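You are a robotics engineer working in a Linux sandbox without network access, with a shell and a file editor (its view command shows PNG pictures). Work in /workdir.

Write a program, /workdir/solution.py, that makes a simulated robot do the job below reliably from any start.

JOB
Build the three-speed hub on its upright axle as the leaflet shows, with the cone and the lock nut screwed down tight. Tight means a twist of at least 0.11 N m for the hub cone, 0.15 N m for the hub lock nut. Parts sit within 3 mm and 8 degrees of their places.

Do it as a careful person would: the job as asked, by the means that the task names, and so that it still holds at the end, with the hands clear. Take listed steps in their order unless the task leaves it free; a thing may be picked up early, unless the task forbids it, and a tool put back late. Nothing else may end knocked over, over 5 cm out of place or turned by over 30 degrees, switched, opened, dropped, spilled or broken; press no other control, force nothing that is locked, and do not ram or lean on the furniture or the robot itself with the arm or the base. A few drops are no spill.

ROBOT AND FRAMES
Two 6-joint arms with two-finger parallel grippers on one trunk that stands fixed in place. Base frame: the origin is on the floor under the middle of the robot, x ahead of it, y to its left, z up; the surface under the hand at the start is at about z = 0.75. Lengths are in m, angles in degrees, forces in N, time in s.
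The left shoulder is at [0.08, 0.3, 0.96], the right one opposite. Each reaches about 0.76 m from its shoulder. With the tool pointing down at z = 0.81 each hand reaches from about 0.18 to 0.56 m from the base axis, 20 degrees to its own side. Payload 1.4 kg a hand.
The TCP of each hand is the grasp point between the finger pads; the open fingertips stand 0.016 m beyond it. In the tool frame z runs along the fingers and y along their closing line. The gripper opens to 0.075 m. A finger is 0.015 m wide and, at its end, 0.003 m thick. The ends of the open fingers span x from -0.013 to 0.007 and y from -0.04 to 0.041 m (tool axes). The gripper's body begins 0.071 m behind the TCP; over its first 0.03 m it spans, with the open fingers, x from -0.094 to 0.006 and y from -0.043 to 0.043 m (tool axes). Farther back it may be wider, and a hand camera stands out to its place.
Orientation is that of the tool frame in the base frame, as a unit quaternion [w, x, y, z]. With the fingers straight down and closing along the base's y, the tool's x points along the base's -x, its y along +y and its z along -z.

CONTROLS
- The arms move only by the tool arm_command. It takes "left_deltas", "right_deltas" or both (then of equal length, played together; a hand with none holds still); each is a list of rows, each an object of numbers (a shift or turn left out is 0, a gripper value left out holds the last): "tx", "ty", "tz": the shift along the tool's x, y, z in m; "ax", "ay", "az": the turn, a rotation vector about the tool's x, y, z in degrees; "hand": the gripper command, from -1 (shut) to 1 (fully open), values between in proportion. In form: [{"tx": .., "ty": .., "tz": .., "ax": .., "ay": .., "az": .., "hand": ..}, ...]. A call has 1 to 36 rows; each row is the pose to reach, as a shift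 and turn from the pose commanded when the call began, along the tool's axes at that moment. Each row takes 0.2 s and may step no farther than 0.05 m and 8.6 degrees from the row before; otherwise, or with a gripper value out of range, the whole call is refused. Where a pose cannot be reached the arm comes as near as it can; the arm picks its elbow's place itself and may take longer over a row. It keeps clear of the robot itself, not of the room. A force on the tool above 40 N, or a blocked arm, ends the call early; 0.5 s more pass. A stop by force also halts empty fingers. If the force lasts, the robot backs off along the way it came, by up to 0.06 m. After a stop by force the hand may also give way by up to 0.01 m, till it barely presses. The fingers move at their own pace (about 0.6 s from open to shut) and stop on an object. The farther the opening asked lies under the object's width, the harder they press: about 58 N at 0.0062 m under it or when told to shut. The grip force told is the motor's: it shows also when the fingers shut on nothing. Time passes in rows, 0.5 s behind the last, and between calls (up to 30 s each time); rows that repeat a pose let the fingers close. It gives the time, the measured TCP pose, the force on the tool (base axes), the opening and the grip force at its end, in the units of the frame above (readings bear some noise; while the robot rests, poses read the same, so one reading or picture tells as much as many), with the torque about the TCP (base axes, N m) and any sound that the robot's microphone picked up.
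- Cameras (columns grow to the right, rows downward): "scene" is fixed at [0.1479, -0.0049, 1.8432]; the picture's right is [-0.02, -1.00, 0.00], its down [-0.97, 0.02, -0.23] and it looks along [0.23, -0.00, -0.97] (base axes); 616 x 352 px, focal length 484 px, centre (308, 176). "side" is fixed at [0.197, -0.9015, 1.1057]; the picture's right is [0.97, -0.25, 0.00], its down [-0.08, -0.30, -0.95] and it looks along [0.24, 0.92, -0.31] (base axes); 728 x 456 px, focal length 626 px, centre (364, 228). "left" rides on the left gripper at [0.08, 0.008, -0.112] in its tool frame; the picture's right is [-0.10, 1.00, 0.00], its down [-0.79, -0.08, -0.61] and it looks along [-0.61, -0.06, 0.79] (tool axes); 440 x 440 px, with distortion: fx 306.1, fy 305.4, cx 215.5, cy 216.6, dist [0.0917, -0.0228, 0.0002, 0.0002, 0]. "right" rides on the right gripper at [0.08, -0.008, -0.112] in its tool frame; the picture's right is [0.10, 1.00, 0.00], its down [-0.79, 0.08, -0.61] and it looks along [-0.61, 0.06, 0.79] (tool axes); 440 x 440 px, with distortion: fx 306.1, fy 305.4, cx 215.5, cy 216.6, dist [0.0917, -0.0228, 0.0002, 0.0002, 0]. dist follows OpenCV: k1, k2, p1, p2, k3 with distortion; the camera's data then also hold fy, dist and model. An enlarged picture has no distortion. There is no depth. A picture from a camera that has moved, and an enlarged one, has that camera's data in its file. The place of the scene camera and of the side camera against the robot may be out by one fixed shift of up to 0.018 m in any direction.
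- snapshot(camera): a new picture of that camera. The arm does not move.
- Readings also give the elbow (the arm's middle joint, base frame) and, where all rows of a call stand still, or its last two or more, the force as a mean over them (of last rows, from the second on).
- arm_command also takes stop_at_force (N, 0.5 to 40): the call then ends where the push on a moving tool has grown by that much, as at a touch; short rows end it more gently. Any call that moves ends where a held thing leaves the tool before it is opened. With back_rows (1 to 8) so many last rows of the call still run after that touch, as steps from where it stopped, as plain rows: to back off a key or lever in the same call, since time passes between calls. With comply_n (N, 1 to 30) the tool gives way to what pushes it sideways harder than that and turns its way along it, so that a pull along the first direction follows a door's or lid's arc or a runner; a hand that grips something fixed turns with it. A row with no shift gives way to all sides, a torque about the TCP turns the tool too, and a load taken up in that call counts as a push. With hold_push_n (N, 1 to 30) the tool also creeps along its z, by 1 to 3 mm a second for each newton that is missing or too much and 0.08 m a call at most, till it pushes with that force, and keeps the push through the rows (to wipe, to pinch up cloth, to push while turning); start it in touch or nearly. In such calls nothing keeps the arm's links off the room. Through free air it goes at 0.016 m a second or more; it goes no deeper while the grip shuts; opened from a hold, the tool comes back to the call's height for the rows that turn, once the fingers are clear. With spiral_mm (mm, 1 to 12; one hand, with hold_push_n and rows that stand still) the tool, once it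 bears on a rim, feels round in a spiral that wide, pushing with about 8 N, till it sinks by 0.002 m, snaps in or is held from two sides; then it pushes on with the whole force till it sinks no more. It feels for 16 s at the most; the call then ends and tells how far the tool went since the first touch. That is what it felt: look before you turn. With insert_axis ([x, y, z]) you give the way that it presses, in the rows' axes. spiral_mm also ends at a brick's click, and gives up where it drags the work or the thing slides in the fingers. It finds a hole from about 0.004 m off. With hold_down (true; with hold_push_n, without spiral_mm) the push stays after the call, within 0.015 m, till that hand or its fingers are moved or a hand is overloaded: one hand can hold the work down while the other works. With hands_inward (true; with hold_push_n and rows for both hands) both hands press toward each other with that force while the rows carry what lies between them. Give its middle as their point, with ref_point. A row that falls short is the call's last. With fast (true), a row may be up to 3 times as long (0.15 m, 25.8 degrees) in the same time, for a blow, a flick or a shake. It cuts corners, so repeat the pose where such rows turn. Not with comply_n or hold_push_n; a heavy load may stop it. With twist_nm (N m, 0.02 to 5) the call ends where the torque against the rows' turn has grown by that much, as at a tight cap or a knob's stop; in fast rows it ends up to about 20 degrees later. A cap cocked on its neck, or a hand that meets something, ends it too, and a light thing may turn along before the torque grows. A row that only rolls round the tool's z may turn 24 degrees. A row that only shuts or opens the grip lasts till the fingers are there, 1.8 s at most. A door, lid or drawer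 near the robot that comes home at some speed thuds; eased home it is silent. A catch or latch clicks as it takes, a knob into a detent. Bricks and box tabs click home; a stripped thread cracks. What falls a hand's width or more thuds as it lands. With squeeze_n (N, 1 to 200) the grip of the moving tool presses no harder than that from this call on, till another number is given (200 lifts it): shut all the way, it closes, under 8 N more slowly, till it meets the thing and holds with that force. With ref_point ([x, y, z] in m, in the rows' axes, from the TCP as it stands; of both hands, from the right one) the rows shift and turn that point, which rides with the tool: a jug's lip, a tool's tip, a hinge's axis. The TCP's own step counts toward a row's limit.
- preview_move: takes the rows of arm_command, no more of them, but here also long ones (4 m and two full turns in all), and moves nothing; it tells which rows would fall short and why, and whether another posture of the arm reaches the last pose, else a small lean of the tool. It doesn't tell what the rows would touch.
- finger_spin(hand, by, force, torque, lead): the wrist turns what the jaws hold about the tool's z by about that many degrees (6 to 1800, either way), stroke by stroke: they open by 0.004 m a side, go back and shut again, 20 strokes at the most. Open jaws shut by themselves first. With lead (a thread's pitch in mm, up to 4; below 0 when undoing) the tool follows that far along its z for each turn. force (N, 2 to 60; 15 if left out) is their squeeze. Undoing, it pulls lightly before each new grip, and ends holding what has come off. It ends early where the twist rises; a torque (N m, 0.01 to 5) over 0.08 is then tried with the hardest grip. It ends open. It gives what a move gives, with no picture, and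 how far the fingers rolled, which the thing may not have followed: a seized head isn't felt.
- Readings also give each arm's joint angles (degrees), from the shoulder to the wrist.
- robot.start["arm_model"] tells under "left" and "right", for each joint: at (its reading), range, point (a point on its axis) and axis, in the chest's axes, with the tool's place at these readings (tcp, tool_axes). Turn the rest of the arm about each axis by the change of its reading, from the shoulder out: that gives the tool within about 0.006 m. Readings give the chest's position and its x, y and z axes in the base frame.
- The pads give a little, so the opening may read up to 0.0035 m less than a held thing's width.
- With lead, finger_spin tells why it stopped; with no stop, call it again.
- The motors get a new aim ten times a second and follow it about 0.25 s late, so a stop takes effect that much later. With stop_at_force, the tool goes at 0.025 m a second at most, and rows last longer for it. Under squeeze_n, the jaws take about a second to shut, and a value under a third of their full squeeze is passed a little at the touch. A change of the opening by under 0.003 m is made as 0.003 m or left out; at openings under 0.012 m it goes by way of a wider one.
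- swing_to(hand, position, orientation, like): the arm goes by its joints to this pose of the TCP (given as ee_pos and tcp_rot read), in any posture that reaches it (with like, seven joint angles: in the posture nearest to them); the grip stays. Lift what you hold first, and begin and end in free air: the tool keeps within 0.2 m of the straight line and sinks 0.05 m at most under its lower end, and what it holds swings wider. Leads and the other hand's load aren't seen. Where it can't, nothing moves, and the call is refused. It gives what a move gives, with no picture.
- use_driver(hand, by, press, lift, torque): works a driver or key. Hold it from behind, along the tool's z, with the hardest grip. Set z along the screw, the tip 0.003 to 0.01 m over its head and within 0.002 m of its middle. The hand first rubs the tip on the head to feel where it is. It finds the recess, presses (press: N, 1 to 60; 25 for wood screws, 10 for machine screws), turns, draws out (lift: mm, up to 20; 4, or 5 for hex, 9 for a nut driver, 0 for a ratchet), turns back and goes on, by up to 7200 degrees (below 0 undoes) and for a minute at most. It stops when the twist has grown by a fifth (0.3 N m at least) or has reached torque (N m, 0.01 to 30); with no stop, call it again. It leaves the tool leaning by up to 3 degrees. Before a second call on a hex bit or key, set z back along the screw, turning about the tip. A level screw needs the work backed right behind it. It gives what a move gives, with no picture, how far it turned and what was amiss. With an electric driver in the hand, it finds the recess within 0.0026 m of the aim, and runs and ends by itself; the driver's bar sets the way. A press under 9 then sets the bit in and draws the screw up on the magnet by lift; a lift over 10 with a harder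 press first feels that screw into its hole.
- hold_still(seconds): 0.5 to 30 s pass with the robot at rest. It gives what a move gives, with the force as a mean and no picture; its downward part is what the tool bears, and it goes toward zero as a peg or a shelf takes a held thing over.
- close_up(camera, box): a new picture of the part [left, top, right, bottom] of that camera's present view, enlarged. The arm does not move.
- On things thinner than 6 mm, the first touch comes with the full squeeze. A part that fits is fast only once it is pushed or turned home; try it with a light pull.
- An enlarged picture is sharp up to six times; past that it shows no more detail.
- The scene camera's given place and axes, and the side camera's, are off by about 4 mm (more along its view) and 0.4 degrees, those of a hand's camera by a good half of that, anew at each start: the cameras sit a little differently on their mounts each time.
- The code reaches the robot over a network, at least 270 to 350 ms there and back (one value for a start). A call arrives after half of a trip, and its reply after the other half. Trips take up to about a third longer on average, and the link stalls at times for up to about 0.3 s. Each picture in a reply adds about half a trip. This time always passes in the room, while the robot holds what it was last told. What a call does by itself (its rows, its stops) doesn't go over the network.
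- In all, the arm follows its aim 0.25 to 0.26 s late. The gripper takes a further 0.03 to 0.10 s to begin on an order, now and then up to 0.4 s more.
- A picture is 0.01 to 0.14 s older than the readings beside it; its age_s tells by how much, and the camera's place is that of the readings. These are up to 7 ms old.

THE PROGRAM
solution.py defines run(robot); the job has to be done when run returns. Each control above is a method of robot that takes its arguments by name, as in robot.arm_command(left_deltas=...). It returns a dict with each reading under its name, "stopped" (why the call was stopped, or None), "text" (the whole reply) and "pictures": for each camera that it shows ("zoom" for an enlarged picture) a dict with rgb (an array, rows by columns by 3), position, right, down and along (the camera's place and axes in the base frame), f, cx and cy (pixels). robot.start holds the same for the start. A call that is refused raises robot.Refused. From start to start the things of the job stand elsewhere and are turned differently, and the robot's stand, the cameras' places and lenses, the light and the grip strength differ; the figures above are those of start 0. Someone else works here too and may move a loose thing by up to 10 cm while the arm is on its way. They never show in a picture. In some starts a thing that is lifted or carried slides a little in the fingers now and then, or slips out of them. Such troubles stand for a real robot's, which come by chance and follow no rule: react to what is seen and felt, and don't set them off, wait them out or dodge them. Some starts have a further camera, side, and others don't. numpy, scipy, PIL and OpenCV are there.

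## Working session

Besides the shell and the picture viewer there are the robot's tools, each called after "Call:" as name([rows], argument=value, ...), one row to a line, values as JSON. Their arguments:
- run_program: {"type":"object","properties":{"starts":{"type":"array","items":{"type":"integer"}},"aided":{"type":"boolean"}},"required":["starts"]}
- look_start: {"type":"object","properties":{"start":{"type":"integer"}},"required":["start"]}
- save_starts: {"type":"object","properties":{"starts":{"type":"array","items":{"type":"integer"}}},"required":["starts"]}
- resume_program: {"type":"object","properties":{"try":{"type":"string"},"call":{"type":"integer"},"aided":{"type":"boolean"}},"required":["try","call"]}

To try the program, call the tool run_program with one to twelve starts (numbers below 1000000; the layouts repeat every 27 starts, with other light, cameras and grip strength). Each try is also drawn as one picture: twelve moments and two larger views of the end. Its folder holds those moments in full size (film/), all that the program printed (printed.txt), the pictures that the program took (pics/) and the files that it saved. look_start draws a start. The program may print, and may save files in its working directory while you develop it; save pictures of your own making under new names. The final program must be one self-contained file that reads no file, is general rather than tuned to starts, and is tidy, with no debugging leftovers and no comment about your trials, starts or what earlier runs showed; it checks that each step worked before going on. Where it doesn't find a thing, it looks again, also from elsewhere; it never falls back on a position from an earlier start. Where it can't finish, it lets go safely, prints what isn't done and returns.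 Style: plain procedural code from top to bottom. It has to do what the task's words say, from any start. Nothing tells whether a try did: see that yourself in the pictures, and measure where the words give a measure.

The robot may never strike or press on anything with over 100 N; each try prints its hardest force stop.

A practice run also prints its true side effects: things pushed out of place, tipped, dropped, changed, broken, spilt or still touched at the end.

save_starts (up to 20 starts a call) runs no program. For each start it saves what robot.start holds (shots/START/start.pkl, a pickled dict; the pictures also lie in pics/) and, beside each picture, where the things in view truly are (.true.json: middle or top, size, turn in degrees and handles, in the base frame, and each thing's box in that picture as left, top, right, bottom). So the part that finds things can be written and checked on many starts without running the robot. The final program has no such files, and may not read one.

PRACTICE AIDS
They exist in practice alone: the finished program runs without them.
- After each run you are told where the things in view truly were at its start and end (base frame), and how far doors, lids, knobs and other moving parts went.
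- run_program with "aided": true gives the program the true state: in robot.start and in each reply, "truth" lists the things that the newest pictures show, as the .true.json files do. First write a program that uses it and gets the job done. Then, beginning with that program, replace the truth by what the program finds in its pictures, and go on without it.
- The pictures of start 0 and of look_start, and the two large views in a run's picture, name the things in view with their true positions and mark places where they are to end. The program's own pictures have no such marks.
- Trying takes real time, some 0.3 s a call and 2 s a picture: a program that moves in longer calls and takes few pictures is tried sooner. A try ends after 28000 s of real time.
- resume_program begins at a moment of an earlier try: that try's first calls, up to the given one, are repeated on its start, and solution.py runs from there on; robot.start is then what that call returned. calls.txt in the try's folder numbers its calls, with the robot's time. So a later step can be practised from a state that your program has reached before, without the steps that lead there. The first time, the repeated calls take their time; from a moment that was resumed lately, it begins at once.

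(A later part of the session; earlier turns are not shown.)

Call:
run_program(starts=[301,306,309,311,312,313,314,315,316,317,318,319], aided=true)

```text
start 301: the program ran to its end; ended at 1181 s after 677 calls; force stops 0; side effects: gearhub annulus was dropped, not set down; gearhub shell was dropped, not set down; picture: runs/068_start301/film.png
truly, at the start (base frame, m): large hub ball cage middle [0.521, -0.019, 0.753], turned -146.0 degrees; sprocket driver middle [0.281, 0.369, 0.762], turned 65.0 degrees; brass ball ring middle [0.4, 0.411, 0.756], turned -141.0 degrees; red clutch spring middle [0.483, 0.205, 0.754], turned -54.0 degrees; sliding clutch middle [0.53, 0.081, 0.754], turned 172.0 degrees; planet carrier middle [0.514, 0.31, 0.764], turned 1.0 degrees; toothed gear ring middle [0.45, -0.027, 0.771], turned -49.0 degrees; pawl plate middle [0.562, 0.217, 0.759], turned 24.0 degrees; hub shell middle [0.371, -0.248, 0.792], turned -91.0 degrees; small hub ball cage middle [0.384, 0.039, 0.753], turned 85.0 degrees; green axle spacer middle [0.305, 0.021, 0.754], turned -109.0 degrees; planet gear middle [0.294, 0.25, 0.756], turned -77.0 degrees; planet gear middle [0.391, -0.098, 0.756], turned -163.0 degrees; planet gear middle [0.269, 0.303, 0.756], turned 144.0 degrees; blue pawl middle [0.365, 0.172, 0.755], turned -48.0 degrees; blue pawl middle [0.341, 0.206, 0.755], turned -46.0 degrees
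truly, at the end (base frame, m): large hub ball cage middle [0.521, -0.019, 0.753], turned -146.0 degrees; sprocket driver middle [0.281, 0.369, 0.762], turned 65.0 degrees; brass ball ring middle [0.437, 0.292, 0.756], turned -130.0 degrees; red clutch spring middle [0.483, 0.205, 0.754], turned -54.0 degrees; sliding clutch middle [0.53, 0.081, 0.754], turned 172.0 degrees; planet carrier middle [0.514, 0.31, 0.764], turned 1.0 degrees; toothed gear ring middle [0.483, -0.119, 0.771], turned 132.0 degrees; pawl plate middle [0.562, 0.217, 0.759], turned 24.0 degrees; hub shell middle [0.207, -0.077, 0.781], turned -92.0 degrees; small hub ball cage middle [0.384, 0.039, 0.753], turned 85.0 degrees; green axle spacer middle [0.305, 0.021, 0.754], turned -109.0 degrees; planet gear middle [0.294, 0.25, 0.756], turned -77.0 degrees; planet gear middle [0.391, -0.098, 0.756], turned -163.0 degrees; planet gear middle [0.269, 0.303, 0.756], turned 144.0 degrees; blue pawl middle [0.365, 0.172, 0.755], turned -48.0 degrees; blue pawl middle [0.341, 0.206, 0.755], turned -46.0 degrees

start 306: the program ran to its end; ended at 1157 s after 766 calls; force stops 0; side effects: none; picture: runs/068_start306/film.png
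truly, at the start (base frame, m): large hub ball cage middle [0.533, 0.025, 0.753], turned 101.0 degrees; sprocket driver middle [0.51, 0.401, 0.762], turned -131.0 degrees; brass ball ring middle [0.383, 0.272, 0.756], turned -62.0 degrees; red clutch spring middle [0.398, -0.043, 0.754], turned 31.0 degrees; sliding clutch middle [0.485, 0.09, 0.754], turned -29.0 degrees; toothed gear ring middle [0.32, -0.048, 0.771], turned 115.0 degrees; pawl plate middle [0.511, -0.134, 0.759], turned -27.0 degrees; hub shell middle [0.576, -0.421, 0.792], turned 62.0 degrees; small hub ball cage middle [0.344, -0.263, 0.753], turned 4.0 degrees; green axle spacer middle [0.366, -0.331, 0.754], turned -35.0 degrees; planet gear middle [0.414, 0.098, 0.756], turned -60.0 degrees; planet gear middle [0.603, 0.222, 0.756], turned 173.0 degrees; planet gear middle [0.541, 0.204, 0.756], turned 42.0 degrees; blue pawl middle [0.423, -0.271, 0.755], turned -125.0 degrees; blue pawl middle [0.466, -0.078, 0.755], turned -94.0 degrees; hub cone middle [0.376, -0.142, 0.755], turned -69.0 degrees
truly, at the end (base frame, m): large hub ball cage middle [0.533, 0.025, 0.753], turned 101.0 degrees; sprocket driver middle [0.51, 0.401, 0.762], turned -131.0 degrees; brass ball ring middle [0.412, 0.215, 0.756], turned -70.0 degrees; red clutch spring middle [0.398, -0.043, 0.754], turned 31.0 degrees; sliding clutch middle [0.485, 0.09, 0.754], turned -29.0 degrees; planet carrier middle [0.306, 0.14, 0.764], turned -91.0 degrees; toothed gear ring middle [0.301, 0.011, 0.771], turned 134.0 degrees; pawl plate middle [0.511, -0.134, 0.759], turned -27.0 degrees; hub shell middle [0.304, -0.193, 0.792], turned 96.0 degrees; small hub ball cage middle [0.344, -0.263, 0.753], turned 4.0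 degrees; green axle spacer middle [0.366, -0.331, 0.754], turned -35.0 degrees; planet gear middle [0.414, 0.098, 0.756], turned -60.0 degrees; planet gear middle [0.541, 0.204, 0.756], turned 42.0 degrees; blue pawl middle [0.423, -0.271, 0.755], turned -125.0 degrees; blue pawl middle [0.468, -0.075, 0.755], turned -106.0 degrees; hub cone middle [0.376, -0.142, 0.755], turned -69.0 degrees

start 309: the program ran to its end; ended at 1255 s after 730 calls; force stops 0; side effects: gearhub annulus on the floor; picture: runs/068_start309/film.png
truly, at the start (base frame, m): large hub ball cage middle [0.332, 0.053, 0.753], turned 111.0 degrees; sprocket driver middle [0.294, -0.015, 0.762], turned 5.0 degrees; brass ball ring middle [0.252, 0.181, 0.756], turned 127.0 degrees; red clutch spring middle [0.42, 0.404, 0.754], turned 103.0 degrees; sliding clutch middle [0.264, 0.3, 0.754], turned 85.0 degrees; planet carrier middle [0.434, -0.039, 0.764], turned 91.0 degrees; toothed gear ring middle [0.376, -0.132, 0.771], turned 16.0 degrees; pawl plate middle [0.547, 0.219, 0.759], turned -21.0 degrees; hub shell middle [0.273, -0.255, 0.792], turned 178.0 degrees; small hub ball cage middle [0.376, 0.068, 0.753], turned -172.0 degrees; green axle spacer middle [0.543, 0.151, 0.754], turned 10.0 degrees; planet gear middle [0.331, 0.344, 0.756], turned -42.0 degrees; planet gear middle [0.38, 0.129, 0.756], turned 99.0 degrees; blue pawl middle [0.517, -0.08, 0.755], turned 21.0 degrees; blue pawl middle [0.478, -0.361, 0.755], turned -62.0 degrees; hub cone middle [0.406, -0.206, 0.755], turned -144.0 degrees
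truly, at the end (base frame, m): large hub ball cage middle [0.33, 0.056, 0.753], turned 106.0 degrees; sprocket driver middle [0.294, -0.015, 0.762], turned 5.0 degrees; brass ball ring middle [0.358, 0.233, 0.756], turned -176.0 degrees; red clutch spring middle [0.42, 0.404, 0.754], turned 103.0 degrees; sliding clutch middle [0.264, 0.3, 0.754], turned 85.0 degrees; planet carrier middle [0.434, -0.039, 0.764], turned 91.0 degrees; toothed gear ring middle [0.029, -0.27, 0.024], turned -48.0 degrees; pawl plate middle [0.547, 0.219, 0.759], turned -21.0 degrees; hub shell middle [0.43, -0.128, 0.792], turned -67.0 degrees; planet gear middle [0.331, 0.344, 0.756], turned -42.0 degrees; blue pawl middle [0.478, -0.361, 0.755], turned -62.0 degrees; hub cone middle [0.406, -0.206, 0.755], turned -144.0 degrees; hub lock nut middle [0.498, -0.171, 0.754], turned 178.0 degrees; stabiliser nut middle [0.045, -0.47, 0.754], turned 180.0 degrees

start 311: the program ran to its end; ended at 1224 s after 763 calls; force stops 0; side effects: none; picture: runs/068_start311/film.png
truly, at the start (base frame, m): large hub ball cage middle [0.584, 0.028, 0.753], turned -162.0 degrees; sprocket driver middle [0.533, 0.26, 0.762], turned 148.0 degrees; brass ball ring middle [0.541, 0.157, 0.756], turned 127.0 degrees; red clutch spring middle [0.393, 0.12, 0.754], turned -100.0 degrees; sliding clutch middle [0.433, 0.231, 0.754], turned 8.0 degrees; planet carrier middle [0.494, 0.388, 0.764], turned -142.0 degrees; toothed gear ring middle [0.362, -0.157, 0.771], turned -145.0 degrees; pawl plate middle [0.511, -0.186, 0.759], turned 121.0 degrees; hub shell middle [0.695, -0.235, 0.792], turned -102.0 degrees; small hub ball cage middle [0.608, -0.234, 0.753],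 turned -164.0 degrees; green axle spacer middle [0.546, -0.024, 0.754], turned -176.0 degrees; planet gear middle [0.432, 0.385, 0.756], turned -160.0 degrees; planet gear middle [0.273, -0.005, 0.756], turned 23.0 degrees; planet gear middle [0.381, 0.163, 0.756], turned 2.0 degrees; blue pawl middle [0.466, -0.066, 0.755], turned 30.0 degrees; blue pawl middle [0.383, -0.091, 0.755], turned 100.0 degrees
truly, at the end (base frame, m): large hub ball cage middle [0.584, 0.028, 0.753], turned -162.0 degrees; sprocket driver middle [0.533, 0.26, 0.762], turned 148.0 degrees; brass ball ring middle [0.541, 0.157, 0.756], turned 127.0 degrees; red clutch spring middle [0.393, 0.12, 0.754], turned -100.0 degrees; sliding clutch middle [0.433, 0.231, 0.754], turned 8.0 degrees; planet carrier middle [0.494, 0.388, 0.764], turned -142.0 degrees; toothed gear ring middle [0.312, -0.173, 0.774], turned -62.0 degrees; pawl plate middle [0.511, -0.186, 0.759], turned 121.0 degrees; hub shell middle [0.695, -0.235, 0.792], turned -102.0 degrees; small hub ball cage middle [0.608, -0.234, 0.753], turned -164.0 degrees; green axle spacer middle [0.546, -0.024, 0.754], turned -176.0 degrees; planet gear middle [0.432, 0.385, 0.756], turned -160.0 degrees; planet gear middle [0.273, -0.005, 0.756], turned 23.0 degrees; planet gear middle [0.339, 0.167, 0.756], turned 122.0 degrees; blue pawl middle [0.466, -0.066, 0.755], turned 30.0 degrees; blue pawl middle [0.383, -0.089, 0.755], turned 96.0 degrees

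start 312: the program ran to its end; ended at 1422 s after 829 calls; force stops 0; side effects: gearhub shell on the floor; picture: runs/068_start312/film.png
truly, at the start (base frame, m): large hub ball cage middle [0.401, 0.252, 0.753], turned 78.0 degrees; sprocket driver middle [0.525, 0.262, 0.762], turned -45.0 degrees; brass ball ring middle [0.482, 0.412, 0.756], turned -78.0 degrees; red clutch spring middle [0.557, -0.055, 0.754], turned -97.0 degrees; sliding clutch middle [0.441, 0.189, 0.754], turned 161.0 degrees; planet carrier middle [0.26, 0.028, 0.764], turned -176.0 degrees; toothed gear ring middle [0.435, -0.161, 0.771], turned -44.0 degrees; pawl plate middle [0.417, -0.236, 0.759], turned -72.0 degrees; hub shell middle [0.262, -0.071, 0.792], turned 85.0 degrees; small hub ball cage middle [0.494, 0.141, 0.753], turned 75.0 degrees; green axle spacer middle [0.314, 0.073, 0.754], turned 107.0 degrees; planet gear middle [0.389, 0.136, 0.756], turned -5.0 degrees; blue pawl middle [0.497, -0.236, 0.755], turned -5.0 degrees; blue pawl middle [0.568, 0.046, 0.755], turned 31.0 degrees; hub cone middle [0.659, -0.344, 0.755], turned 129.0 degrees; hub lock nut middle [0.612, -0.26, 0.754], turned -39.0 degrees
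truly, at the end (base frame, m): large hub ball cage middle [0.401, 0.252, 0.753], turned 78.0 degrees; sprocket driver middle [0.525, 0.262, 0.762], turned -45.0 degrees; brass ball ring middle [0.34, 0.0, 0.756], turned -129.0 degrees; red clutch spring middle [0.557, -0.055, 0.754], turned -97.0 degrees; sliding clutch middle [0.441, 0.189, 0.754], turned 161.0 degrees; toothed gear ring middle [0.456, -0.115, 0.771], turned -66.0 degrees; pawl plate middle [0.417, -0.236, 0.759], turned -72.0 degrees; hub shell middle [-0.589, 0.494, 0.042], turned -153.0 degrees; small hub ball cage middle [0.494, 0.141, 0.753], turned 75.0 degrees; green axle spacer middle [0.314, 0.073, 0.754], turned 107.0 degrees; planet gear middle [0.302, -0.105, 0.756], turned 99.0 degrees; planet gear middle [0.389, 0.136, 0.756], turned -5.0 degrees; blue pawl middle [0.497, -0.236, 0.755], turned -5.0 degrees; blue pawl middle [0.568, 0.046, 0.755], turned 31.0 degrees; hub cone middle [0.659, -0.344, 0.755], turned 129.0 degrees; hub lock nut middle [0.612, -0.26, 0.754], turned -39.0 degrees

start 313: the program ran to its end; ended at 1347 s after 844 calls; force stops 0; side effects: gearhub shell on the floor; picture: runs/068_start313/film.png
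truly, at the start (base frame, m): large hub ball cage middle [0.478, 0.412, 0.753], turned -156.0 degrees; sprocket driver middle [0.615, 0.176, 0.762], turned -51.0 degrees; brass ball ring middle [0.575, 0.348, 0.756], turned 111.0 degrees; red clutch spring middle [0.403, -0.107, 0.754], turned 5.0 degrees; sliding clutch middle [0.535, 0.158, 0.754], turned 160.0 degrees; planet carrier middle [0.591, -0.119, 0.764], turned -124.0 degrees; toothed gear ring middle [0.555, -0.013, 0.771], turned -69.0 degrees; pawl plate middle [0.626, -0.306, 0.759], turned 175.0 degrees; hub shell middle [0.348, -0.185, 0.792], turned -6.0 degrees; small hub ball cage middle [0.584, -0.232, 0.753], turned 138.0 degrees; green axle spacer middle [0.291, 0.018, 0.754], turned 156.0 degrees; planet gear middle [0.342, 0.005, 0.756], turned 156.0 degrees; planet gear middle [0.423, 0.123, 0.756], turned -80.0 degrees; planet gear middle [0.402, 0.324, 0.756], turned -153.0 degrees; blue pawl middle [0.538, -0.262, 0.755], turned 169.0 degrees; hub cone middle [0.385, 0.156, 0.755], turned -172.0 degrees
truly, at the end (base frame, m): large hub ball cage middle [0.478, 0.412, 0.753], turned -156.0 degrees; sprocket driver middle [0.615, 0.176, 0.762], turned -51.0 degrees; brass ball ring middle [0.296, -0.07, 0.756], turned 5.0 degrees; red clutch spring middle [0.394, -0.108, 0.754], turned 1.0 degrees; sliding clutch middle [0.535, 0.158, 0.754], turned 160.0 degrees; planet carrier middle [0.591, -0.119, 0.764], turned -124.0 degrees; toothed gear ring middle [0.298, 0.25, 0.771], turned 114.0 degrees; pawl plate middle [0.626, -0.306, 0.759], turned 175.0 degrees; hub shell middle [0.251, -0.12, 0.035], turned 144.0 degrees; small hub ball cage middle [0.584, -0.232, 0.753],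 turned 138.0 degrees; green axle spacer middle [0.291, 0.018, 0.754], turned 156.0 degrees; planet gear middle [0.342, 0.005, 0.756], turned 156.0 degrees; planet gear middle [0.423, 0.123, 0.756], turned -80.0 degrees; planet gear middle [0.402, 0.324, 0.756], turned -153.0 degrees; blue pawl middle [0.598, 0.105, 0.755], turned -88.0 degrees; blue pawl middle [0.538, -0.262, 0.755], turned 169.0 degrees

start 314: the program ran to its end; ended at 1379 s after 890 calls; force stops 0; side effects: none; picture: runs/068_start314/film.png
truly, at the start (base frame, m): large hub ball cage middle [0.357, -0.014, 0.753], turned 100.0 degrees; sprocket driver middle [0.485, 0.12, 0.762], turned 82.0 degrees; brass ball ring middle [0.494, 0.225, 0.756], turned 113.0 degrees; red clutch spring middle [0.394, 0.197, 0.754], turned 53.0 degrees; sliding clutch middle [0.421, 0.263, 0.754], turned -8.0 degrees; planet carrier middle [0.295, 0.071, 0.764], turned -57.0 degrees; toothed gear ring middle [0.42, -0.208, 0.771], turned -92.0 degrees; pawl plate middle [0.338, -0.087, 0.759], turned 66.0 degrees; hub shell middle [0.342, -0.309, 0.792], turned 178.0 degrees; small hub ball cage middle [0.452, -0.318, 0.753], turned 57.0 degrees; green axle spacer middle [0.236, -0.042, 0.754], turned -34.0 degrees; planet gear middle [0.568, -0.124, 0.756], turned 91.0 degrees; planet gear middle [0.384, 0.406, 0.756], turned 42.0 degrees; planet gear middle [0.576, 0.011, 0.756], turned -161.0 degrees; blue pawl middle [0.635, -0.32, 0.755], turned -147.0 degrees; blue pawl middle [0.275, 0.006, 0.755], turned -135.0 degrees
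truly, at the end (base frame, m): large hub ball cage middle [0.357, -0.014, 0.753], turned 100.0 degrees; sprocket driver middle [0.485, 0.12, 0.762], turned 82.0 degrees; brass ball ring middle [0.463, 0.155, 0.768], turned 112.0 degrees; red clutch spring middle [0.394, 0.197, 0.754], turned 53.0 degrees; sliding clutch middle [0.421, 0.263, 0.754], turned -8.0 degrees; planet carrier middle [0.295, 0.071, 0.764], turned -57.0 degrees; toothed gear ring middle [0.389, 0.115, 0.771], turned 110.0 degrees; pawl plate middle [0.307, -0.075, 0.759], turned 81.0 degrees; hub shell middle [0.342, -0.309, 0.792], turned 178.0 degrees; small hub ball cage middle [0.452, -0.318, 0.753], turned 57.0 degrees; green axle spacer middle [0.236, -0.042, 0.754], turned -34.0 degrees; planet gear middle [0.568, -0.124, 0.756], turned 91.0 degrees; planet gear middle [0.384, 0.406, 0.756], turned 42.0 degrees; planet gear middle [0.576, 0.011, 0.756], turned -161.0 degrees; blue pawl middle [0.635, -0.32, 0.755], turned -147.0 degrees; blue pawl middle [0.275, 0.006, 0.755], turned -135.0 degrees

start 315: the program ran to its end; ended at 1029 s after 658 calls; force stops 0; side effects: none; picture: runs/068_start315/film.png
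truly, at the start (base frame, m): large hub ball cage middle [0.608, 0.103, 0.753], turned 44.0 degrees; sprocket driver middle [0.575, 0.323, 0.762], turned -20.0 degrees; brass ball ring middle [0.463, 0.412, 0.756], turned -146.0 degrees; red clutch spring middle [0.344, 0.193, 0.754], turned -179.0 degrees; sliding clutch middle [0.494, 0.241, 0.754], turned 46.0 degrees; planet carrier middle [0.685, 0.387, 0.764], turned 128.0 degrees; toothed gear ring middle [0.409, 0.137, 0.771], turned 145.0 degrees; pawl plate middle [0.387, 0.275, 0.759], turned -159.0 degrees; hub shell middle [0.433, -0.222, 0.792], turned 77.0 degrees; small hub ball cage middle [0.525, -0.029, 0.753], turned 9.0 degrees; green axle spacer middle [0.599, -0.21, 0.754], turned 161.0 degrees; planet gear middle [0.618, 0.253, 0.756], turned -144.0 degrees; planet gear middle [0.448, 0.077, 0.756], turned 84.0 degrees; blue pawl middle [0.563, -0.051, 0.755], turned -60.0 degrees; blue pawl middle [0.435, -0.06, 0.755], turned -65.0 degrees; hub cone middle [0.526, 0.167, 0.755], turned -84.0 degrees
truly, at the end (base frame, m): large hub ball cage middle [0.608, 0.103, 0.753], turned 44.0 degrees; sprocket driver middle [0.575, 0.323, 0.762], turned -20.0 degrees; brass ball ring middle [0.487, 0.226, 0.762], turned -167.0 degrees; red clutch spring middle [0.344, 0.193, 0.754], turned -179.0 degrees; sliding clutch middle [0.491, 0.24, 0.754], turned 46.0 degrees; planet carrier middle [0.685, 0.387, 0.764], turned 128.0 degrees; toothed gear ring middle [0.361, 0.022, 0.771], turned -124.0 degrees; pawl plate middle [0.387, 0.275, 0.759], turned -159.0 degrees; hub shell middle [0.433, -0.222, 0.792], turned 77.0 degrees; small hub ball cage middle [0.525, -0.029, 0.753], turned 9.0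 degrees; green axle spacer middle [0.599, -0.21, 0.754], turned 161.0 degrees; planet gear middle [0.618, 0.253, 0.756], turned -144.0 degrees; planet gear middle [0.448, 0.077, 0.756], turned 84.0 degrees; blue pawl middle [0.563, -0.051, 0.755], turned -60.0 degrees; blue pawl middle [0.435, -0.06, 0.755], turned -65.0 degrees; hub cone middle [0.526, 0.167, 0.755], turned -84.0 degrees

start 316: the program ran to its end; ended at 1973 s after 1037 calls; force stops 0; side effects: none; picture: runs/068_start316/film.png
truly, at the start (base frame, m): large hub ball cage middle [0.279, 0.044, 0.753], turned -15.0 degrees; sprocket driver middle [0.446, 0.224, 0.762], turned -44.0 degrees; brass ball ring middle [0.464, 0.388, 0.756], turned -19.0 degrees; red clutch spring middle [0.622, -0.049, 0.754], turned 4.0 degrees; sliding clutch middle [0.589, 0.123, 0.754], turned 92.0 degrees; planet carrier middle [0.63, 0.042, 0.764], turned 8.0 degrees; toothed gear ring middle [0.406, -0.135, 0.771], turned -180.0 degrees; pawl plate middle [0.492, -0.179, 0.759], turned 71.0 degrees; hub shell middle [0.505, -0.091, 0.793], turned -36.0 degrees; small hub ball cage middle [0.412, -0.288, 0.753], turned 151.0 degrees; green axle spacer middle [0.626, -0.215, 0.754], turned 152.0 degrees; planet gear middle [0.356, -0.175, 0.756], turned 151.0 degrees; planet gear middle [0.355, -0.062, 0.756], turned -125.0 degrees; planet gear middle [0.557, 0.052, 0.756], turned 135.0 degrees; blue pawl middle [0.315, -0.333, 0.755], turned 70.0 degrees; hub cone middle [0.551, -0.32, 0.755], turned -25.0 degrees
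truly, at the end (base frame, m): large hub ball cage middle [0.279, 0.044, 0.753], turned -15.0 degrees; sprocket driver middle [0.446, 0.224, 0.762], turned -44.0 degrees; brass ball ring middle [0.406, -0.102, 0.756], turned -38.0 degrees; red clutch spring middle [0.622, -0.049, 0.754], turned 4.0 degrees; sliding clutch middle [0.589, 0.123, 0.754], turned 92.0 degrees; planet carrier middle [0.63, 0.042, 0.764], turned 8.0 degrees; toothed gear ring middle [0.406, 0.117, 0.771], turned 98.0 degrees; pawl plate middle [0.492, -0.179, 0.759], turned 71.0 degrees; hub shell middle [0.345, -0.17, 0.796], turned -78.0 degrees; small hub ball cage middle [0.412, -0.288, 0.753], turned 151.0 degrees; green axle spacer middle [0.626, -0.215, 0.754], turned 152.0 degrees; planet gear middle [0.332, -0.188, 0.756], turned 149.0 degrees; planet gear middle [0.355, -0.062, 0.756], turned -125.0 degrees; blue pawl middle [0.367, -0.01, 0.755], turned -82.0 degrees; blue pawl middle [0.315, -0.352, 0.754], turned 139.0 degrees; hub cone middle [0.551, -0.32, 0.755], turned -25.0 degrees

start 317: the program ran to its end; ended at 1036 s after 648 calls; force stops 0; side effects: none; picture: runs/068_start317/film.png
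truly, at the start (base frame, m): large hub ball cage middle [0.342, 0.313, 0.753], turned -101.0 degrees; sprocket driver middle [0.302, -0.049, 0.762], turned 14.0 degrees; brass ball ring middle [0.442, 0.249, 0.756], turned 169.0 degrees; red clutch spring middle [0.384, -0.105, 0.754], turned -150.0 degrees; sliding clutch middle [0.391, 0.023, 0.754], turned -26.0 degrees; planet carrier middle [0.573, 0.347, 0.764], turned -72.0 degrees; toothed gear ring middle [0.283, 0.04, 0.771], turned 138.0 degrees; pawl plate middle [0.421, -0.305, 0.759], turned 48.0 degrees; hub shell middle [0.56, -0.386, 0.792], turned 118.0 degrees; small hub ball cage middle [0.463, -0.077, 0.753], turned 20.0 degrees; green axle spacer middle [0.518, -0.121, 0.754], turned 115.0 degrees; planet gear middle [0.392, 0.131, 0.756], turned 48.0 degrees; blue pawl middle [0.432, 0.167, 0.755], turned 76.0 degrees; blue pawl middle [0.467, -0.15, 0.755], turned 148.0 degrees; hub cone middle [0.521, 0.02, 0.755], turned 143.0 degrees; hub lock nut middle [0.363, -0.319, 0.754], turned -149.0 degrees
truly, at the end (base frame, m): large hub ball cage middle [0.342, 0.313, 0.753], turned -101.0 degrees; sprocket driver middle [0.298, -0.052, 0.762], turned 13.0 degrees; brass ball ring middle [0.477, 0.116, 0.756], turned 145.0 degrees; red clutch spring middle [0.384, -0.105, 0.754], turned -150.0 degrees; sliding clutch middle [0.393, 0.024, 0.754], turned -16.0 degrees; planet carrier middle [0.573, 0.347, 0.764], turned -72.0 degrees; toothed gear ring middle [0.295, 0.066, 0.771], turned 81.0 degrees; pawl plate middle [0.421, -0.305, 0.759], turned 48.0 degrees; hub shell middle [0.32, -0.21, 0.792], turned 167.0 degrees; small hub ball cage middle [0.463, -0.077, 0.753], turned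 20.0 degrees; green axle spacer middle [0.518, -0.121, 0.754], turned 115.0 degrees; planet gear middle [0.399, 0.15, 0.756], turned 50.0 degrees; blue pawl middle [0.432, 0.167, 0.755], turned 76.0 degrees; blue pawl middle [0.467, -0.15, 0.755], turned 148.0 degrees; hub cone middle [0.521, 0.02, 0.755], turned 143.0 degrees; hub lock nut middle [0.364, -0.33, 0.754], turned -148.0 degrees

start 318: the program ran to its end; ended at 1177 s after 797 calls; force stops 0; side effects: gearhub annulus was dropped, not set down; gearhub shell was dropped, not set down; picture: runs/068_start318/film.png
truly, at the start (base frame, m): large hub ball cage middle [0.372, 0.281, 0.753], turned -174.0 degrees; sprocket driver middle [0.455, -0.041, 0.762], turned -85.0 degrees; brass ball ring middle [0.483, 0.526, 0.756], turned -15.0 degrees; red clutch spring middle [0.514, 0.109, 0.754], turned 60.0 degrees; sliding clutch middle [0.505, 0.406, 0.754], turned -121.0 degrees; planet carrier middle [0.445, 0.171, 0.764], turned -3.0 degrees; toothed gear ring middle [0.257, -0.173, 0.771], turned -115.0 degrees; pawl plate middle [0.367, 0.21, 0.759], turned 175.0 degrees; hub shell middle [0.552, -0.169, 0.792], turned 6.0 degrees; small hub ball cage middle [0.365, -0.158, 0.753], turned -39.0 degrees; green axle spacer middle [0.446, -0.173, 0.754], turned -59.0 degrees; planet gear middle [0.403, 0.459, 0.756], turned 4.0 degrees; planet gear middle [0.541, 0.454, 0.756], turned 106.0 degrees; planet gear middle [0.458, 0.271, 0.756], turned 68.0 degrees; blue pawl middle [0.555, 0.142, 0.755], turned 101.0 degrees; blue pawl middle [0.41, 0.266, 0.755], turned -9.0 degrees
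truly, at the end (base frame, m): large hub ball cage middle [0.372, 0.281, 0.753], turned -174.0 degrees; sprocket driver middle [0.453, -0.04, 0.762], turned -85.0 degrees; brass ball ring middle [0.337, 0.076, 0.756], turned -95.0 degrees; red clutch spring middle [0.514, 0.109, 0.754], turned 60.0 degrees; sliding clutch middle [0.505, 0.406, 0.754], turned -121.0 degrees; planet carrier middle [0.443, 0.171, 0.764], turned 0.0 degrees; toothed gear ring middle [0.302, -0.079, 0.771], turned 155.0 degrees; pawl plate middle [0.367, 0.21, 0.759], turned 175.0 degrees; hub shell middle [0.3, 0.124, 0.792], turned -168.0 degrees; small hub ball cage middle [0.365, -0.158, 0.753], turned -39.0 degrees; green axle spacer middle [0.446, -0.173, 0.754], turned -59.0 degrees; planet gear middle [0.403, 0.459, 0.756], turned 4.0 degrees; planet gear middle [0.541, 0.454, 0.756], turned 106.0 degrees; planet gear middle [0.458, 0.271, 0.756], turned 68.0 degrees; blue pawl middle [0.555, 0.142, 0.755], turned 101.0 degrees; blue pawl middle [0.41, 0.266, 0.755], turned -9.0 degrees

start 319: the program ran to its end; ended at 1021 s after 663 calls; force stops 0; side effects: none; picture: runs/068_start319/film.png
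truly, at the start (base frame, m): large hub ball cage middle [0.43, -0.136, 0.753], turned 38.0 degrees; sprocket driver middle [0.306, 0.203, 0.762], turned 38.0 degrees; brass ball ring middle [0.458, 0.25, 0.756], turned -106.0 degrees; red clutch spring middle [0.375, -0.137, 0.754], turned 144.0 degrees; sliding clutch middle [0.505, -0.057, 0.754], turned 61.0 degrees; planet carrier middle [0.343, 0.364, 0.764], turned -44.0 degrees; toothed gear ring middle [0.54, -0.348, 0.771], turned 29.0 degrees; pawl plate middle [0.395, 0.155, 0.759], turned 165.0 degrees; hub shell middle [0.561, -0.447, 0.792], turned 52.0 degrees; small hub ball cage middle [0.519, -0.199, 0.753], turned -120.0 degrees; green axle spacer middle [0.472, -0.372, 0.754], turned 133.0 degrees; planet gear middle [0.505, -0.106, 0.756], turned 180.0 degrees; planet gear middle [0.241, 0.046, 0.756], turned -52.0 degrees; planet gear middle [0.429, 0.1, 0.756], turned -96.0 degrees; blue pawl middle [0.277, -0.001, 0.755], turned 4.0 degrees; blue pawl middle [0.497, 0.018, 0.755], turned 139.0 degrees
truly, at the end (base frame, m): large hub ball cage middle [0.43, -0.136, 0.753], turned 38.0 degrees; sprocket driver middle [0.306, 0.203, 0.762], turned 38.0 degrees; brass ball ring middle [0.346, -0.035, 0.756], turned -116.0 degrees; red clutch spring middle [0.375, -0.137, 0.754], turned 144.0 degrees; sliding clutch middle [0.505, -0.057, 0.754], turned 61.0 degrees; planet carrier middle [0.343, 0.364, 0.764], turned -44.0 degrees; toothed gear ring middle [0.322, 0.086, 0.771], turned 144.0 degrees; pawl plate middle [0.395, 0.155, 0.759], turned 165.0 degrees; hub shell middle [0.561, -0.447, 0.792], turned 52.0 degrees; small hub ball cage middle [0.519, -0.199, 0.753], turned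 -120.0 degrees; green axle spacer middle [0.472, -0.372, 0.754], turned 133.0 degrees; planet gear middle [0.505, -0.106, 0.756], turned 180.0 degrees; planet gear middle [0.241, 0.046, 0.756], turned -52.0 degrees; planet gear middle [0.429, 0.1, 0.756], turned -96.0 degrees; blue pawl middle [0.277, -0.001, 0.755], turned 4.0 degrees; blue pawl middle [0.514, 0.011, 0.755], turned 166.0 degrees
```

```bash
cd /workdir; grep -a "DROPPED\|HELD\|RECOVERED\|GAVE UP\|TURNOVER\|Trouble\|Traceback" runs/068_*/log.txt | cut -c1-230 | head -150
```

```text
runs/068_start301/log.txt:HELD gear ring 0 call 130 [{'size': [0.049, 0.049, 0.042], 'tilt': 2}]
runs/068_start301/log.txt:DROPPED gear ring [   0.6 -121.6  192. ] call 133
runs/068_start301/log.txt:Trouble: the gear ring was dropped.
runs/068_start301/log.txt:HELD gear ring 1 call 152 [{'size': [0.049, 0.049, 0.042], 'tilt': 2}]
runs/068_start301/log.txt:RECOVERED gear ring
runs/068_start301/log.txt:HELD gear ring 0 call 179 [{'size': [0.049, 0.049, 0.042], 'tilt': 3}]
runs/068_start301/log.txt:DROPPED gear ring [  11.7 -188.5  185. ] call 182
runs/068_start301/log.txt:Trouble: the gear ring was dropped.
runs/068_start301/log.txt:191 296 TURNOVER tipped gear ring right 50 40 4.0 -35 0 [480. -130.33] -68.02
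runs/068_start301/log.txt:223 351 TURNOVER tipped gear ring right 40 180 4.0 -35 0 [480. -150.33] -70.41
runs/068_start301/log.txt:Trouble: the tipped gear ring lies otherwise than thought.
runs/068_start301/log.txt:229 371 TURNOVER tipped gear ring left 40 180 4.0 -35 0 [400. 229.67] 78.3
runs/068_start301/log.txt:HELD gear ring 1 call 277 [{'size': [0.049, 0.049, 0.042], 'tilt': 1}]
runs/068_start301/log.txt:RECOVERED gear ring
runs/068_start301/log.txt:HELD brass ball ring 0 call 310 [{'size': [0.056, 0.056, 0.012], 'tilt': 1}]
runs/068_start301/log.txt:Trouble: the brass ball ring slipped out of the fingers.
runs/068_start301/log.txt:HELD brass ball ring 1 call 330 [{'size': [0.056, 0.056, 0.012], 'tilt': 1}]
runs/068_start301/log.txt:RECOVERED brass ball ring
runs/068_start301/log.txt:Trouble: the brass ball ring slipped out of the fingers.
runs/068_start301/log.txt:HELD gear ring 0 call 347 [{'size': [0.049, 0.049, 0.042], 'tilt': 3}]
runs/068_start301/log.txt:DROPPED gear ring [  18.4 -166.9  181.5] call 350
runs/068_start301/log.txt:Trouble: the gear ring was dropped.
runs/068_start301/log.txt:370 587 TURNOVER tipped gear ring right 50 40 4.0 -35 0 [480. -130.33] -68.02
runs/068_start301/log.txt:396 640 TURNOVER tipped gear ring right 40 180 4.0 -35 0 [480. -150.33] -70.41
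runs/068_start301/log.txt:Trouble: the tipped gear ring lies otherwise than thought.
runs/068_start301/log.txt:402 661 TURNOVER tipped gear ring left 40 180 4.0 -35 0 [360. 469.67] -30.54
runs/068_start301/log.txt:HELD gear ring 1 call 465 [{'size': [0.049, 0.049, 0.042], 'tilt': 1}]
runs/068_start301/log.txt:RECOVERED gear ring
runs/068_start301/log.txt:HELD hub shell 0 call 498 [{'size': [0.072, 0.072, 0.084], 'tilt': 2}]
runs/068_start301/log.txt:DROPPED hub shell [ -11.8 -141.   144.4] call 501
runs/068_start301/log.txt:Trouble: the hub shell was dropped.
runs/068_start301/log.txt:Trouble: no hub shell is to be seen.
runs/068_start301/log.txt:Trouble: no hub shell is to be seen.
runs/068_start301/log.txt:Trouble: no hub shell is to be seen.
runs/068_start301/log.txt:Trouble: no hub shell is to be seen.
runs/068_start301/log.txt:Trouble: no hub shell is to be seen.
runs/068_start301/log.txt:Trouble: no hub shell is to be seen.
runs/068_start301/log.txt:Trouble: no hub shell is to be seen.
runs/068_start301/log.txt:Trouble: no hub shell is to be seen.
runs/068_start301/log.txt:Trouble: no hub shell is to be seen.
runs/068_start301/log.txt:Trouble: no hub shell is to be seen.
runs/068_start301/log.txt:Trouble: no hub shell is to be seen.
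runs/068_start301/log.txt:Trouble: no hub shell is to be seen.
runs/068_start301/log.txt:Trouble: no hub shell is to be seen.
runs/068_start301/log.txt:GAVE UP hub shell
runs/068_start306/log.txt:HELD gear ring 0 call 127 [{'size': [0.049, 0.049, 0.042], 'tilt': 2}]
runs/068_start306/log.txt:DROPPED gear ring [ -3.9 -91.1 166.8] call 130
runs/068_start306/log.txt:Trouble: the gear ring was dropped.
runs/068_start306/log.txt:148 220 TURNOVER tipped gear ring right -10 0 2 50 0 [340. 40.68] 50.58
runs/068_start306/log.txt:Trouble: the tipped gear ring lies otherwise than thought.
runs/068_start306/log.txt:156 243 TURNOVER tipped gear ring right 40 180 4.0 -35 0 [300. -199.32] 22.74
runs/068_start306/log.txt:Trouble: the tipped gear ring lies otherwise than thought.
runs/068_start306/log.txt:193 295 TURNOVER tipped gear ring left 40 180 4.0 -35 0 [460. 160.68] 70.78
runs/068_start306/log.txt:HELD gear ring 1 call 241 [{'size': [0.049, 0.049, 0.042], 'tilt': 2}]
runs/068_start306/log.txt:RECOVERED gear ring
runs/068_start306/log.txt:HELD gear ring 0 call 275 [{'size': [0.049, 0.049, 0.042], 'tilt': 2}]
runs/068_start306/log.txt:DROPPED gear ring [-71.9 -25.7  90.3] call 278
runs/068_start306/log.txt:Trouble: the gear ring was dropped.
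runs/068_start306/log.txt:HELD gear ring 1 call 319 [{'size': [0.049, 0.049, 0.042], 'tilt': 2}]
runs/068_start306/log.txt:RECOVERED gear ring
runs/068_start306/log.txt:HELD brass ball ring 0 call 346 [{'size': [0.056, 0.056, 0.012], 'tilt': 2}]
runs/068_start306/log.txt:DROPPED brass ball ring [-32.2 236.   58.2] call 349
runs/068_start306/log.txt:Trouble: the brass ball ring was dropped.
runs/068_start306/log.txt:HELD brass ball ring 1 call 368 [{'size': [0.056, 0.056, 0.012], 'tilt': 2}]
runs/068_start306/log.txt:RECOVERED brass ball ring
runs/068_start306/log.txt:HELD gear ring 0 call 402 [{'size': [0.049, 0.049, 0.042], 'tilt': 2}]
runs/068_start306/log.txt:DROPPED gear ring [ -3.6 -89.9 168. ] call 405
runs/068_start306/log.txt:Trouble: the gear ring was dropped.
runs/068_start306/log.txt:459 685 TURNOVER tipped gear ring right -10 0 4.0 50 0 [340. 40.68] 50.58
runs/068_start306/log.txt:Trouble: the tipped gear ring lies otherwise than thought.
runs/068_start306/log.txt:469 701 TURNOVER tipped gear ring right 30 180 4.0 -35 0 [300. -199.32] 22.74
runs/068_start306/log.txt:Trouble: the tipped gear ring lies otherwise than thought.
runs/068_start306/log.txt:482 715 TURNOVER tipped gear ring left 40 180 4.0 -35 0 [300. 260.68] 20.67
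runs/068_start306/log.txt:HELD gear ring 1 call 521 [{'size': [0.049, 0.049, 0.042], 'tilt': 1}]
runs/068_start306/log.txt:RECOVERED gear ring
runs/068_start306/log.txt:HELD hub shell 0 call 547 [{'size': [0.072, 0.072, 0.084], 'tilt': 2}]
runs/068_start306/log.txt:DROPPED hub shell [  96.1 -313.3   63.1] call 550
runs/068_start306/log.txt:Trouble: the hub shell was dropped.
runs/068_start306/log.txt:HELD hub shell 1 call 568 [{'size': [0.072, 0.072, 0.084], 'tilt': 2}]
runs/068_start306/log.txt:RECOVERED hub shell
runs/068_start306/log.txt:HELD gear ring 0 call 605 [{'size': [0.049, 0.049, 0.042], 'tilt': 2}]
runs/068_start306/log.txt:DROPPED gear ring [ -5.  -90.8 166.7] call 608
runs/068_start306/log.txt:Trouble: the gear ring was dropped.
runs/068_start306/log.txt:634 951 TURNOVER tipped gear ring left 50 280 4.0 -35 0 [300. 260.68] 20.67
runs/068_start306/log.txt:705 1062 TURNOVER tipped gear ring left 30 180 4.0 -35 0 [300. 260.68] 20.67
runs/068_start306/log.txt:HELD gear ring 1 call 747 [{'size': [0.049, 0.049, 0.042], 'tilt': 1}]
runs/068_start306/log.txt:RECOVERED gear ring
runs/068_start309/log.txt:HELD gear ring 0 call 131 [{'size': [0.049, 0.049, 0.042], 'tilt': 2}]
runs/068_start309/log.txt:DROPPED gear ring [ -74.1 -221.    83.8] call 134
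runs/068_start309/log.txt:Trouble: the gear ring was dropped.
runs/068_start309/log.txt:143 210 TURNOVER tipped gear ring right 40 180 4.0 -35 0 [400. -132.63] -63.77
runs/068_start309/log.txt:Trouble: the tipped gear ring lies otherwise than thought.
runs/068_start309/log.txt:153 232 TURNOVER tipped gear ring left 40 180 4.0 -35 0 [400. 247.37] 51.24
runs/068_start309/log.txt:HELD gear ring 1 call 196 [{'size': [0.049, 0.049, 0.042], 'tilt': 2}]
runs/068_start309/log.txt:RECOVERED gear ring
runs/068_start309/log.txt:HELD gear ring 0 call 230 [{'size': [0.049, 0.049, 0.042], 'tilt': 2}]
runs/068_start309/log.txt:DROPPED gear ring [ -60.2 -136.   185.4] call 233
runs/068_start309/log.txt:Trouble: the gear ring was dropped.
runs/068_start309/log.txt:Trouble: the tipped gear ring lies where no hand can stand it up.
runs/068_start309/log.txt:Trouble: the tipped gear ring lies where no hand can stand it up.
runs/068_start309/log.txt:Trouble: the tipped gear ring lies where no hand can stand it up.
runs/068_start309/log.txt:294 431 TURNOVER tipped gear ring right 50 60 4.0 -35 0 [400. -132.63] -63.77
runs/068_start309/log.txt:320 492 TURNOVER tipped gear ring right 40 180 4.0 -35 0 [400. -132.63] -63.77
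runs/068_start309/log.txt:Trouble: the tipped gear ring lies otherwise than thought.
runs/068_start309/log.txt:326 513 TURNOVER tipped gear ring left 40 180 4.0 -35 0 [400. 247.37] 51.24
runs/068_start309/log.txt:HELD gear ring 1 call 372 [{'size': [0.049, 0.049, 0.042], 'tilt': 1}]
runs/068_start309/log.txt:RECOVERED gear ring
runs/068_start309/log.txt:HELD brass ball ring 0 call 402 [{'size': [0.056, 0.056, 0.012], 'tilt': 1}]
runs/068_start309/log.txt:DROPPED brass ball ring [-122.3   82.    73.8] call 404
runs/068_start309/log.txt:Trouble: the brass ball ring was dropped.
runs/068_start309/log.txt:HELD brass ball ring 1 call 422 [{'size': [0.056, 0.056, 0.012], 'tilt': 1}]
runs/068_start309/log.txt:RECOVERED brass ball ring
runs/068_start309/log.txt:HELD gear ring 0 call 453 [{'size': [0.049, 0.049, 0.042], 'tilt': 2}]
runs/068_start309/log.txt:DROPPED gear ring [ -49.7 -115.9  184.5] call 456
runs/068_start309/log.txt:Trouble: the gear ring was dropped.
runs/068_start309/log.txt:HELD gear ring 1 call 483 [{'size': [0.049, 0.049, 0.042], 'tilt': 2}]
runs/068_start309/log.txt:RECOVERED gear ring
runs/068_start309/log.txt:HELD hub shell 0 call 518 [{'size': [0.072, 0.072, 0.084], 'tilt': 1}]
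runs/068_start309/log.txt:DROPPED hub shell [ -89.8 -270.    75.1] call 521
runs/068_start309/log.txt:Trouble: the hub shell was dropped.
runs/068_start309/log.txt:527 830 TURNOVER tipped hub shell right -10 0 4.0 70 [482.5 -272.47 837.37] 3.75
runs/068_start309/log.txt:Trouble: the tipped hub shell is not where it lay.
runs/068_start309/log.txt:544 867 TURNOVER tipped hub shell right -20 0 4.0 60 [482.32 -272.48 839.24] 3.75
runs/068_start309/log.txt:HELD hub shell 1 call 588 [{'size': [0.072, 0.072, 0.084], 'tilt': 2}]
runs/068_start309/log.txt:RECOVERED hub shell
runs/068_start309/log.txt:HELD gear ring 0 call 626 [{'size': [0.049, 0.049, 0.042], 'tilt': 2}]
runs/068_start309/log.txt:DROPPED gear ring [-116.3 -205.6   92.1] call 629
runs/068_start309/log.txt:Trouble: the gear ring was dropped.
runs/068_start309/log.txt:Trouble: the tipped gear ring lies where no hand can stand it up.
runs/068_start309/log.txt:Trouble: the tipped gear ring lies where no hand can stand it up.
runs/068_start309/log.txt:Trouble: the tipped gear ring lies where no hand can stand it up.
runs/068_start309/log.txt:Trouble: the tipped gear ring lies where no hand can stand it up.
runs/068_start309/log.txt:Trouble: the tipped gear ring lies where no hand can stand it up.
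runs/068_start309/log.txt:Trouble: the tipped gear ring lies where no hand can stand it up.
runs/068_start309/log.txt:Trouble: the tipped gear ring lies where no hand can stand it up.
runs/068_start309/log.txt:Trouble: the tipped gear ring lies where no hand can stand it up.
runs/068_start309/log.txt:Trouble: the tipped gear ring lies where no hand can stand it up.
runs/068_start309/log.txt:Trouble: the tipped gear ring lies where no hand can stand it up.
runs/068_start309/log.txt:Trouble: the tipped gear ring lies where no hand can stand it up.
runs/068_start309/log.txt:Trouble: the tipped gear ring lies where no hand can stand it up.
runs/068_start309/log.txt:Trouble: the tipped gear ring lies where no hand can stand it up.
runs/068_start309/log.txt:GAVE UP gear ring
runs/068_start311/log.txt:HELD gear ring 0 call 123 [{'size': [0.049, 0.049, 0.042], 'tilt': 2}]
runs/068_start311/log.txt:DROPPED gear ring [ -4.6 -93.5 164.5] call 126
runs/068_start311/log.txt:Trouble: the gear ring was dropped.
runs/068_start311/log.txt:148 228 TURNOVER tipped gear ring left 50 310 4.0 -35 0 [300. 241.49] 46.3
runs/068_start311/log.txt:Trouble: the tipped gear ring is not where it lay.
runs/068_start311/log.txt:182 300 TURNOVER tipped gear ring right 50 30 4.0 -35 0 [320. -178.51] -4.96
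runs/068_start311/log.txt:Trouble: the tipped gear ring is not where it lay.
runs/068_start311/log.txt:215 362 TURNOVER tipped gear ring left 50 310 4.0 -35 0 [300. 241.49] 46.3
```

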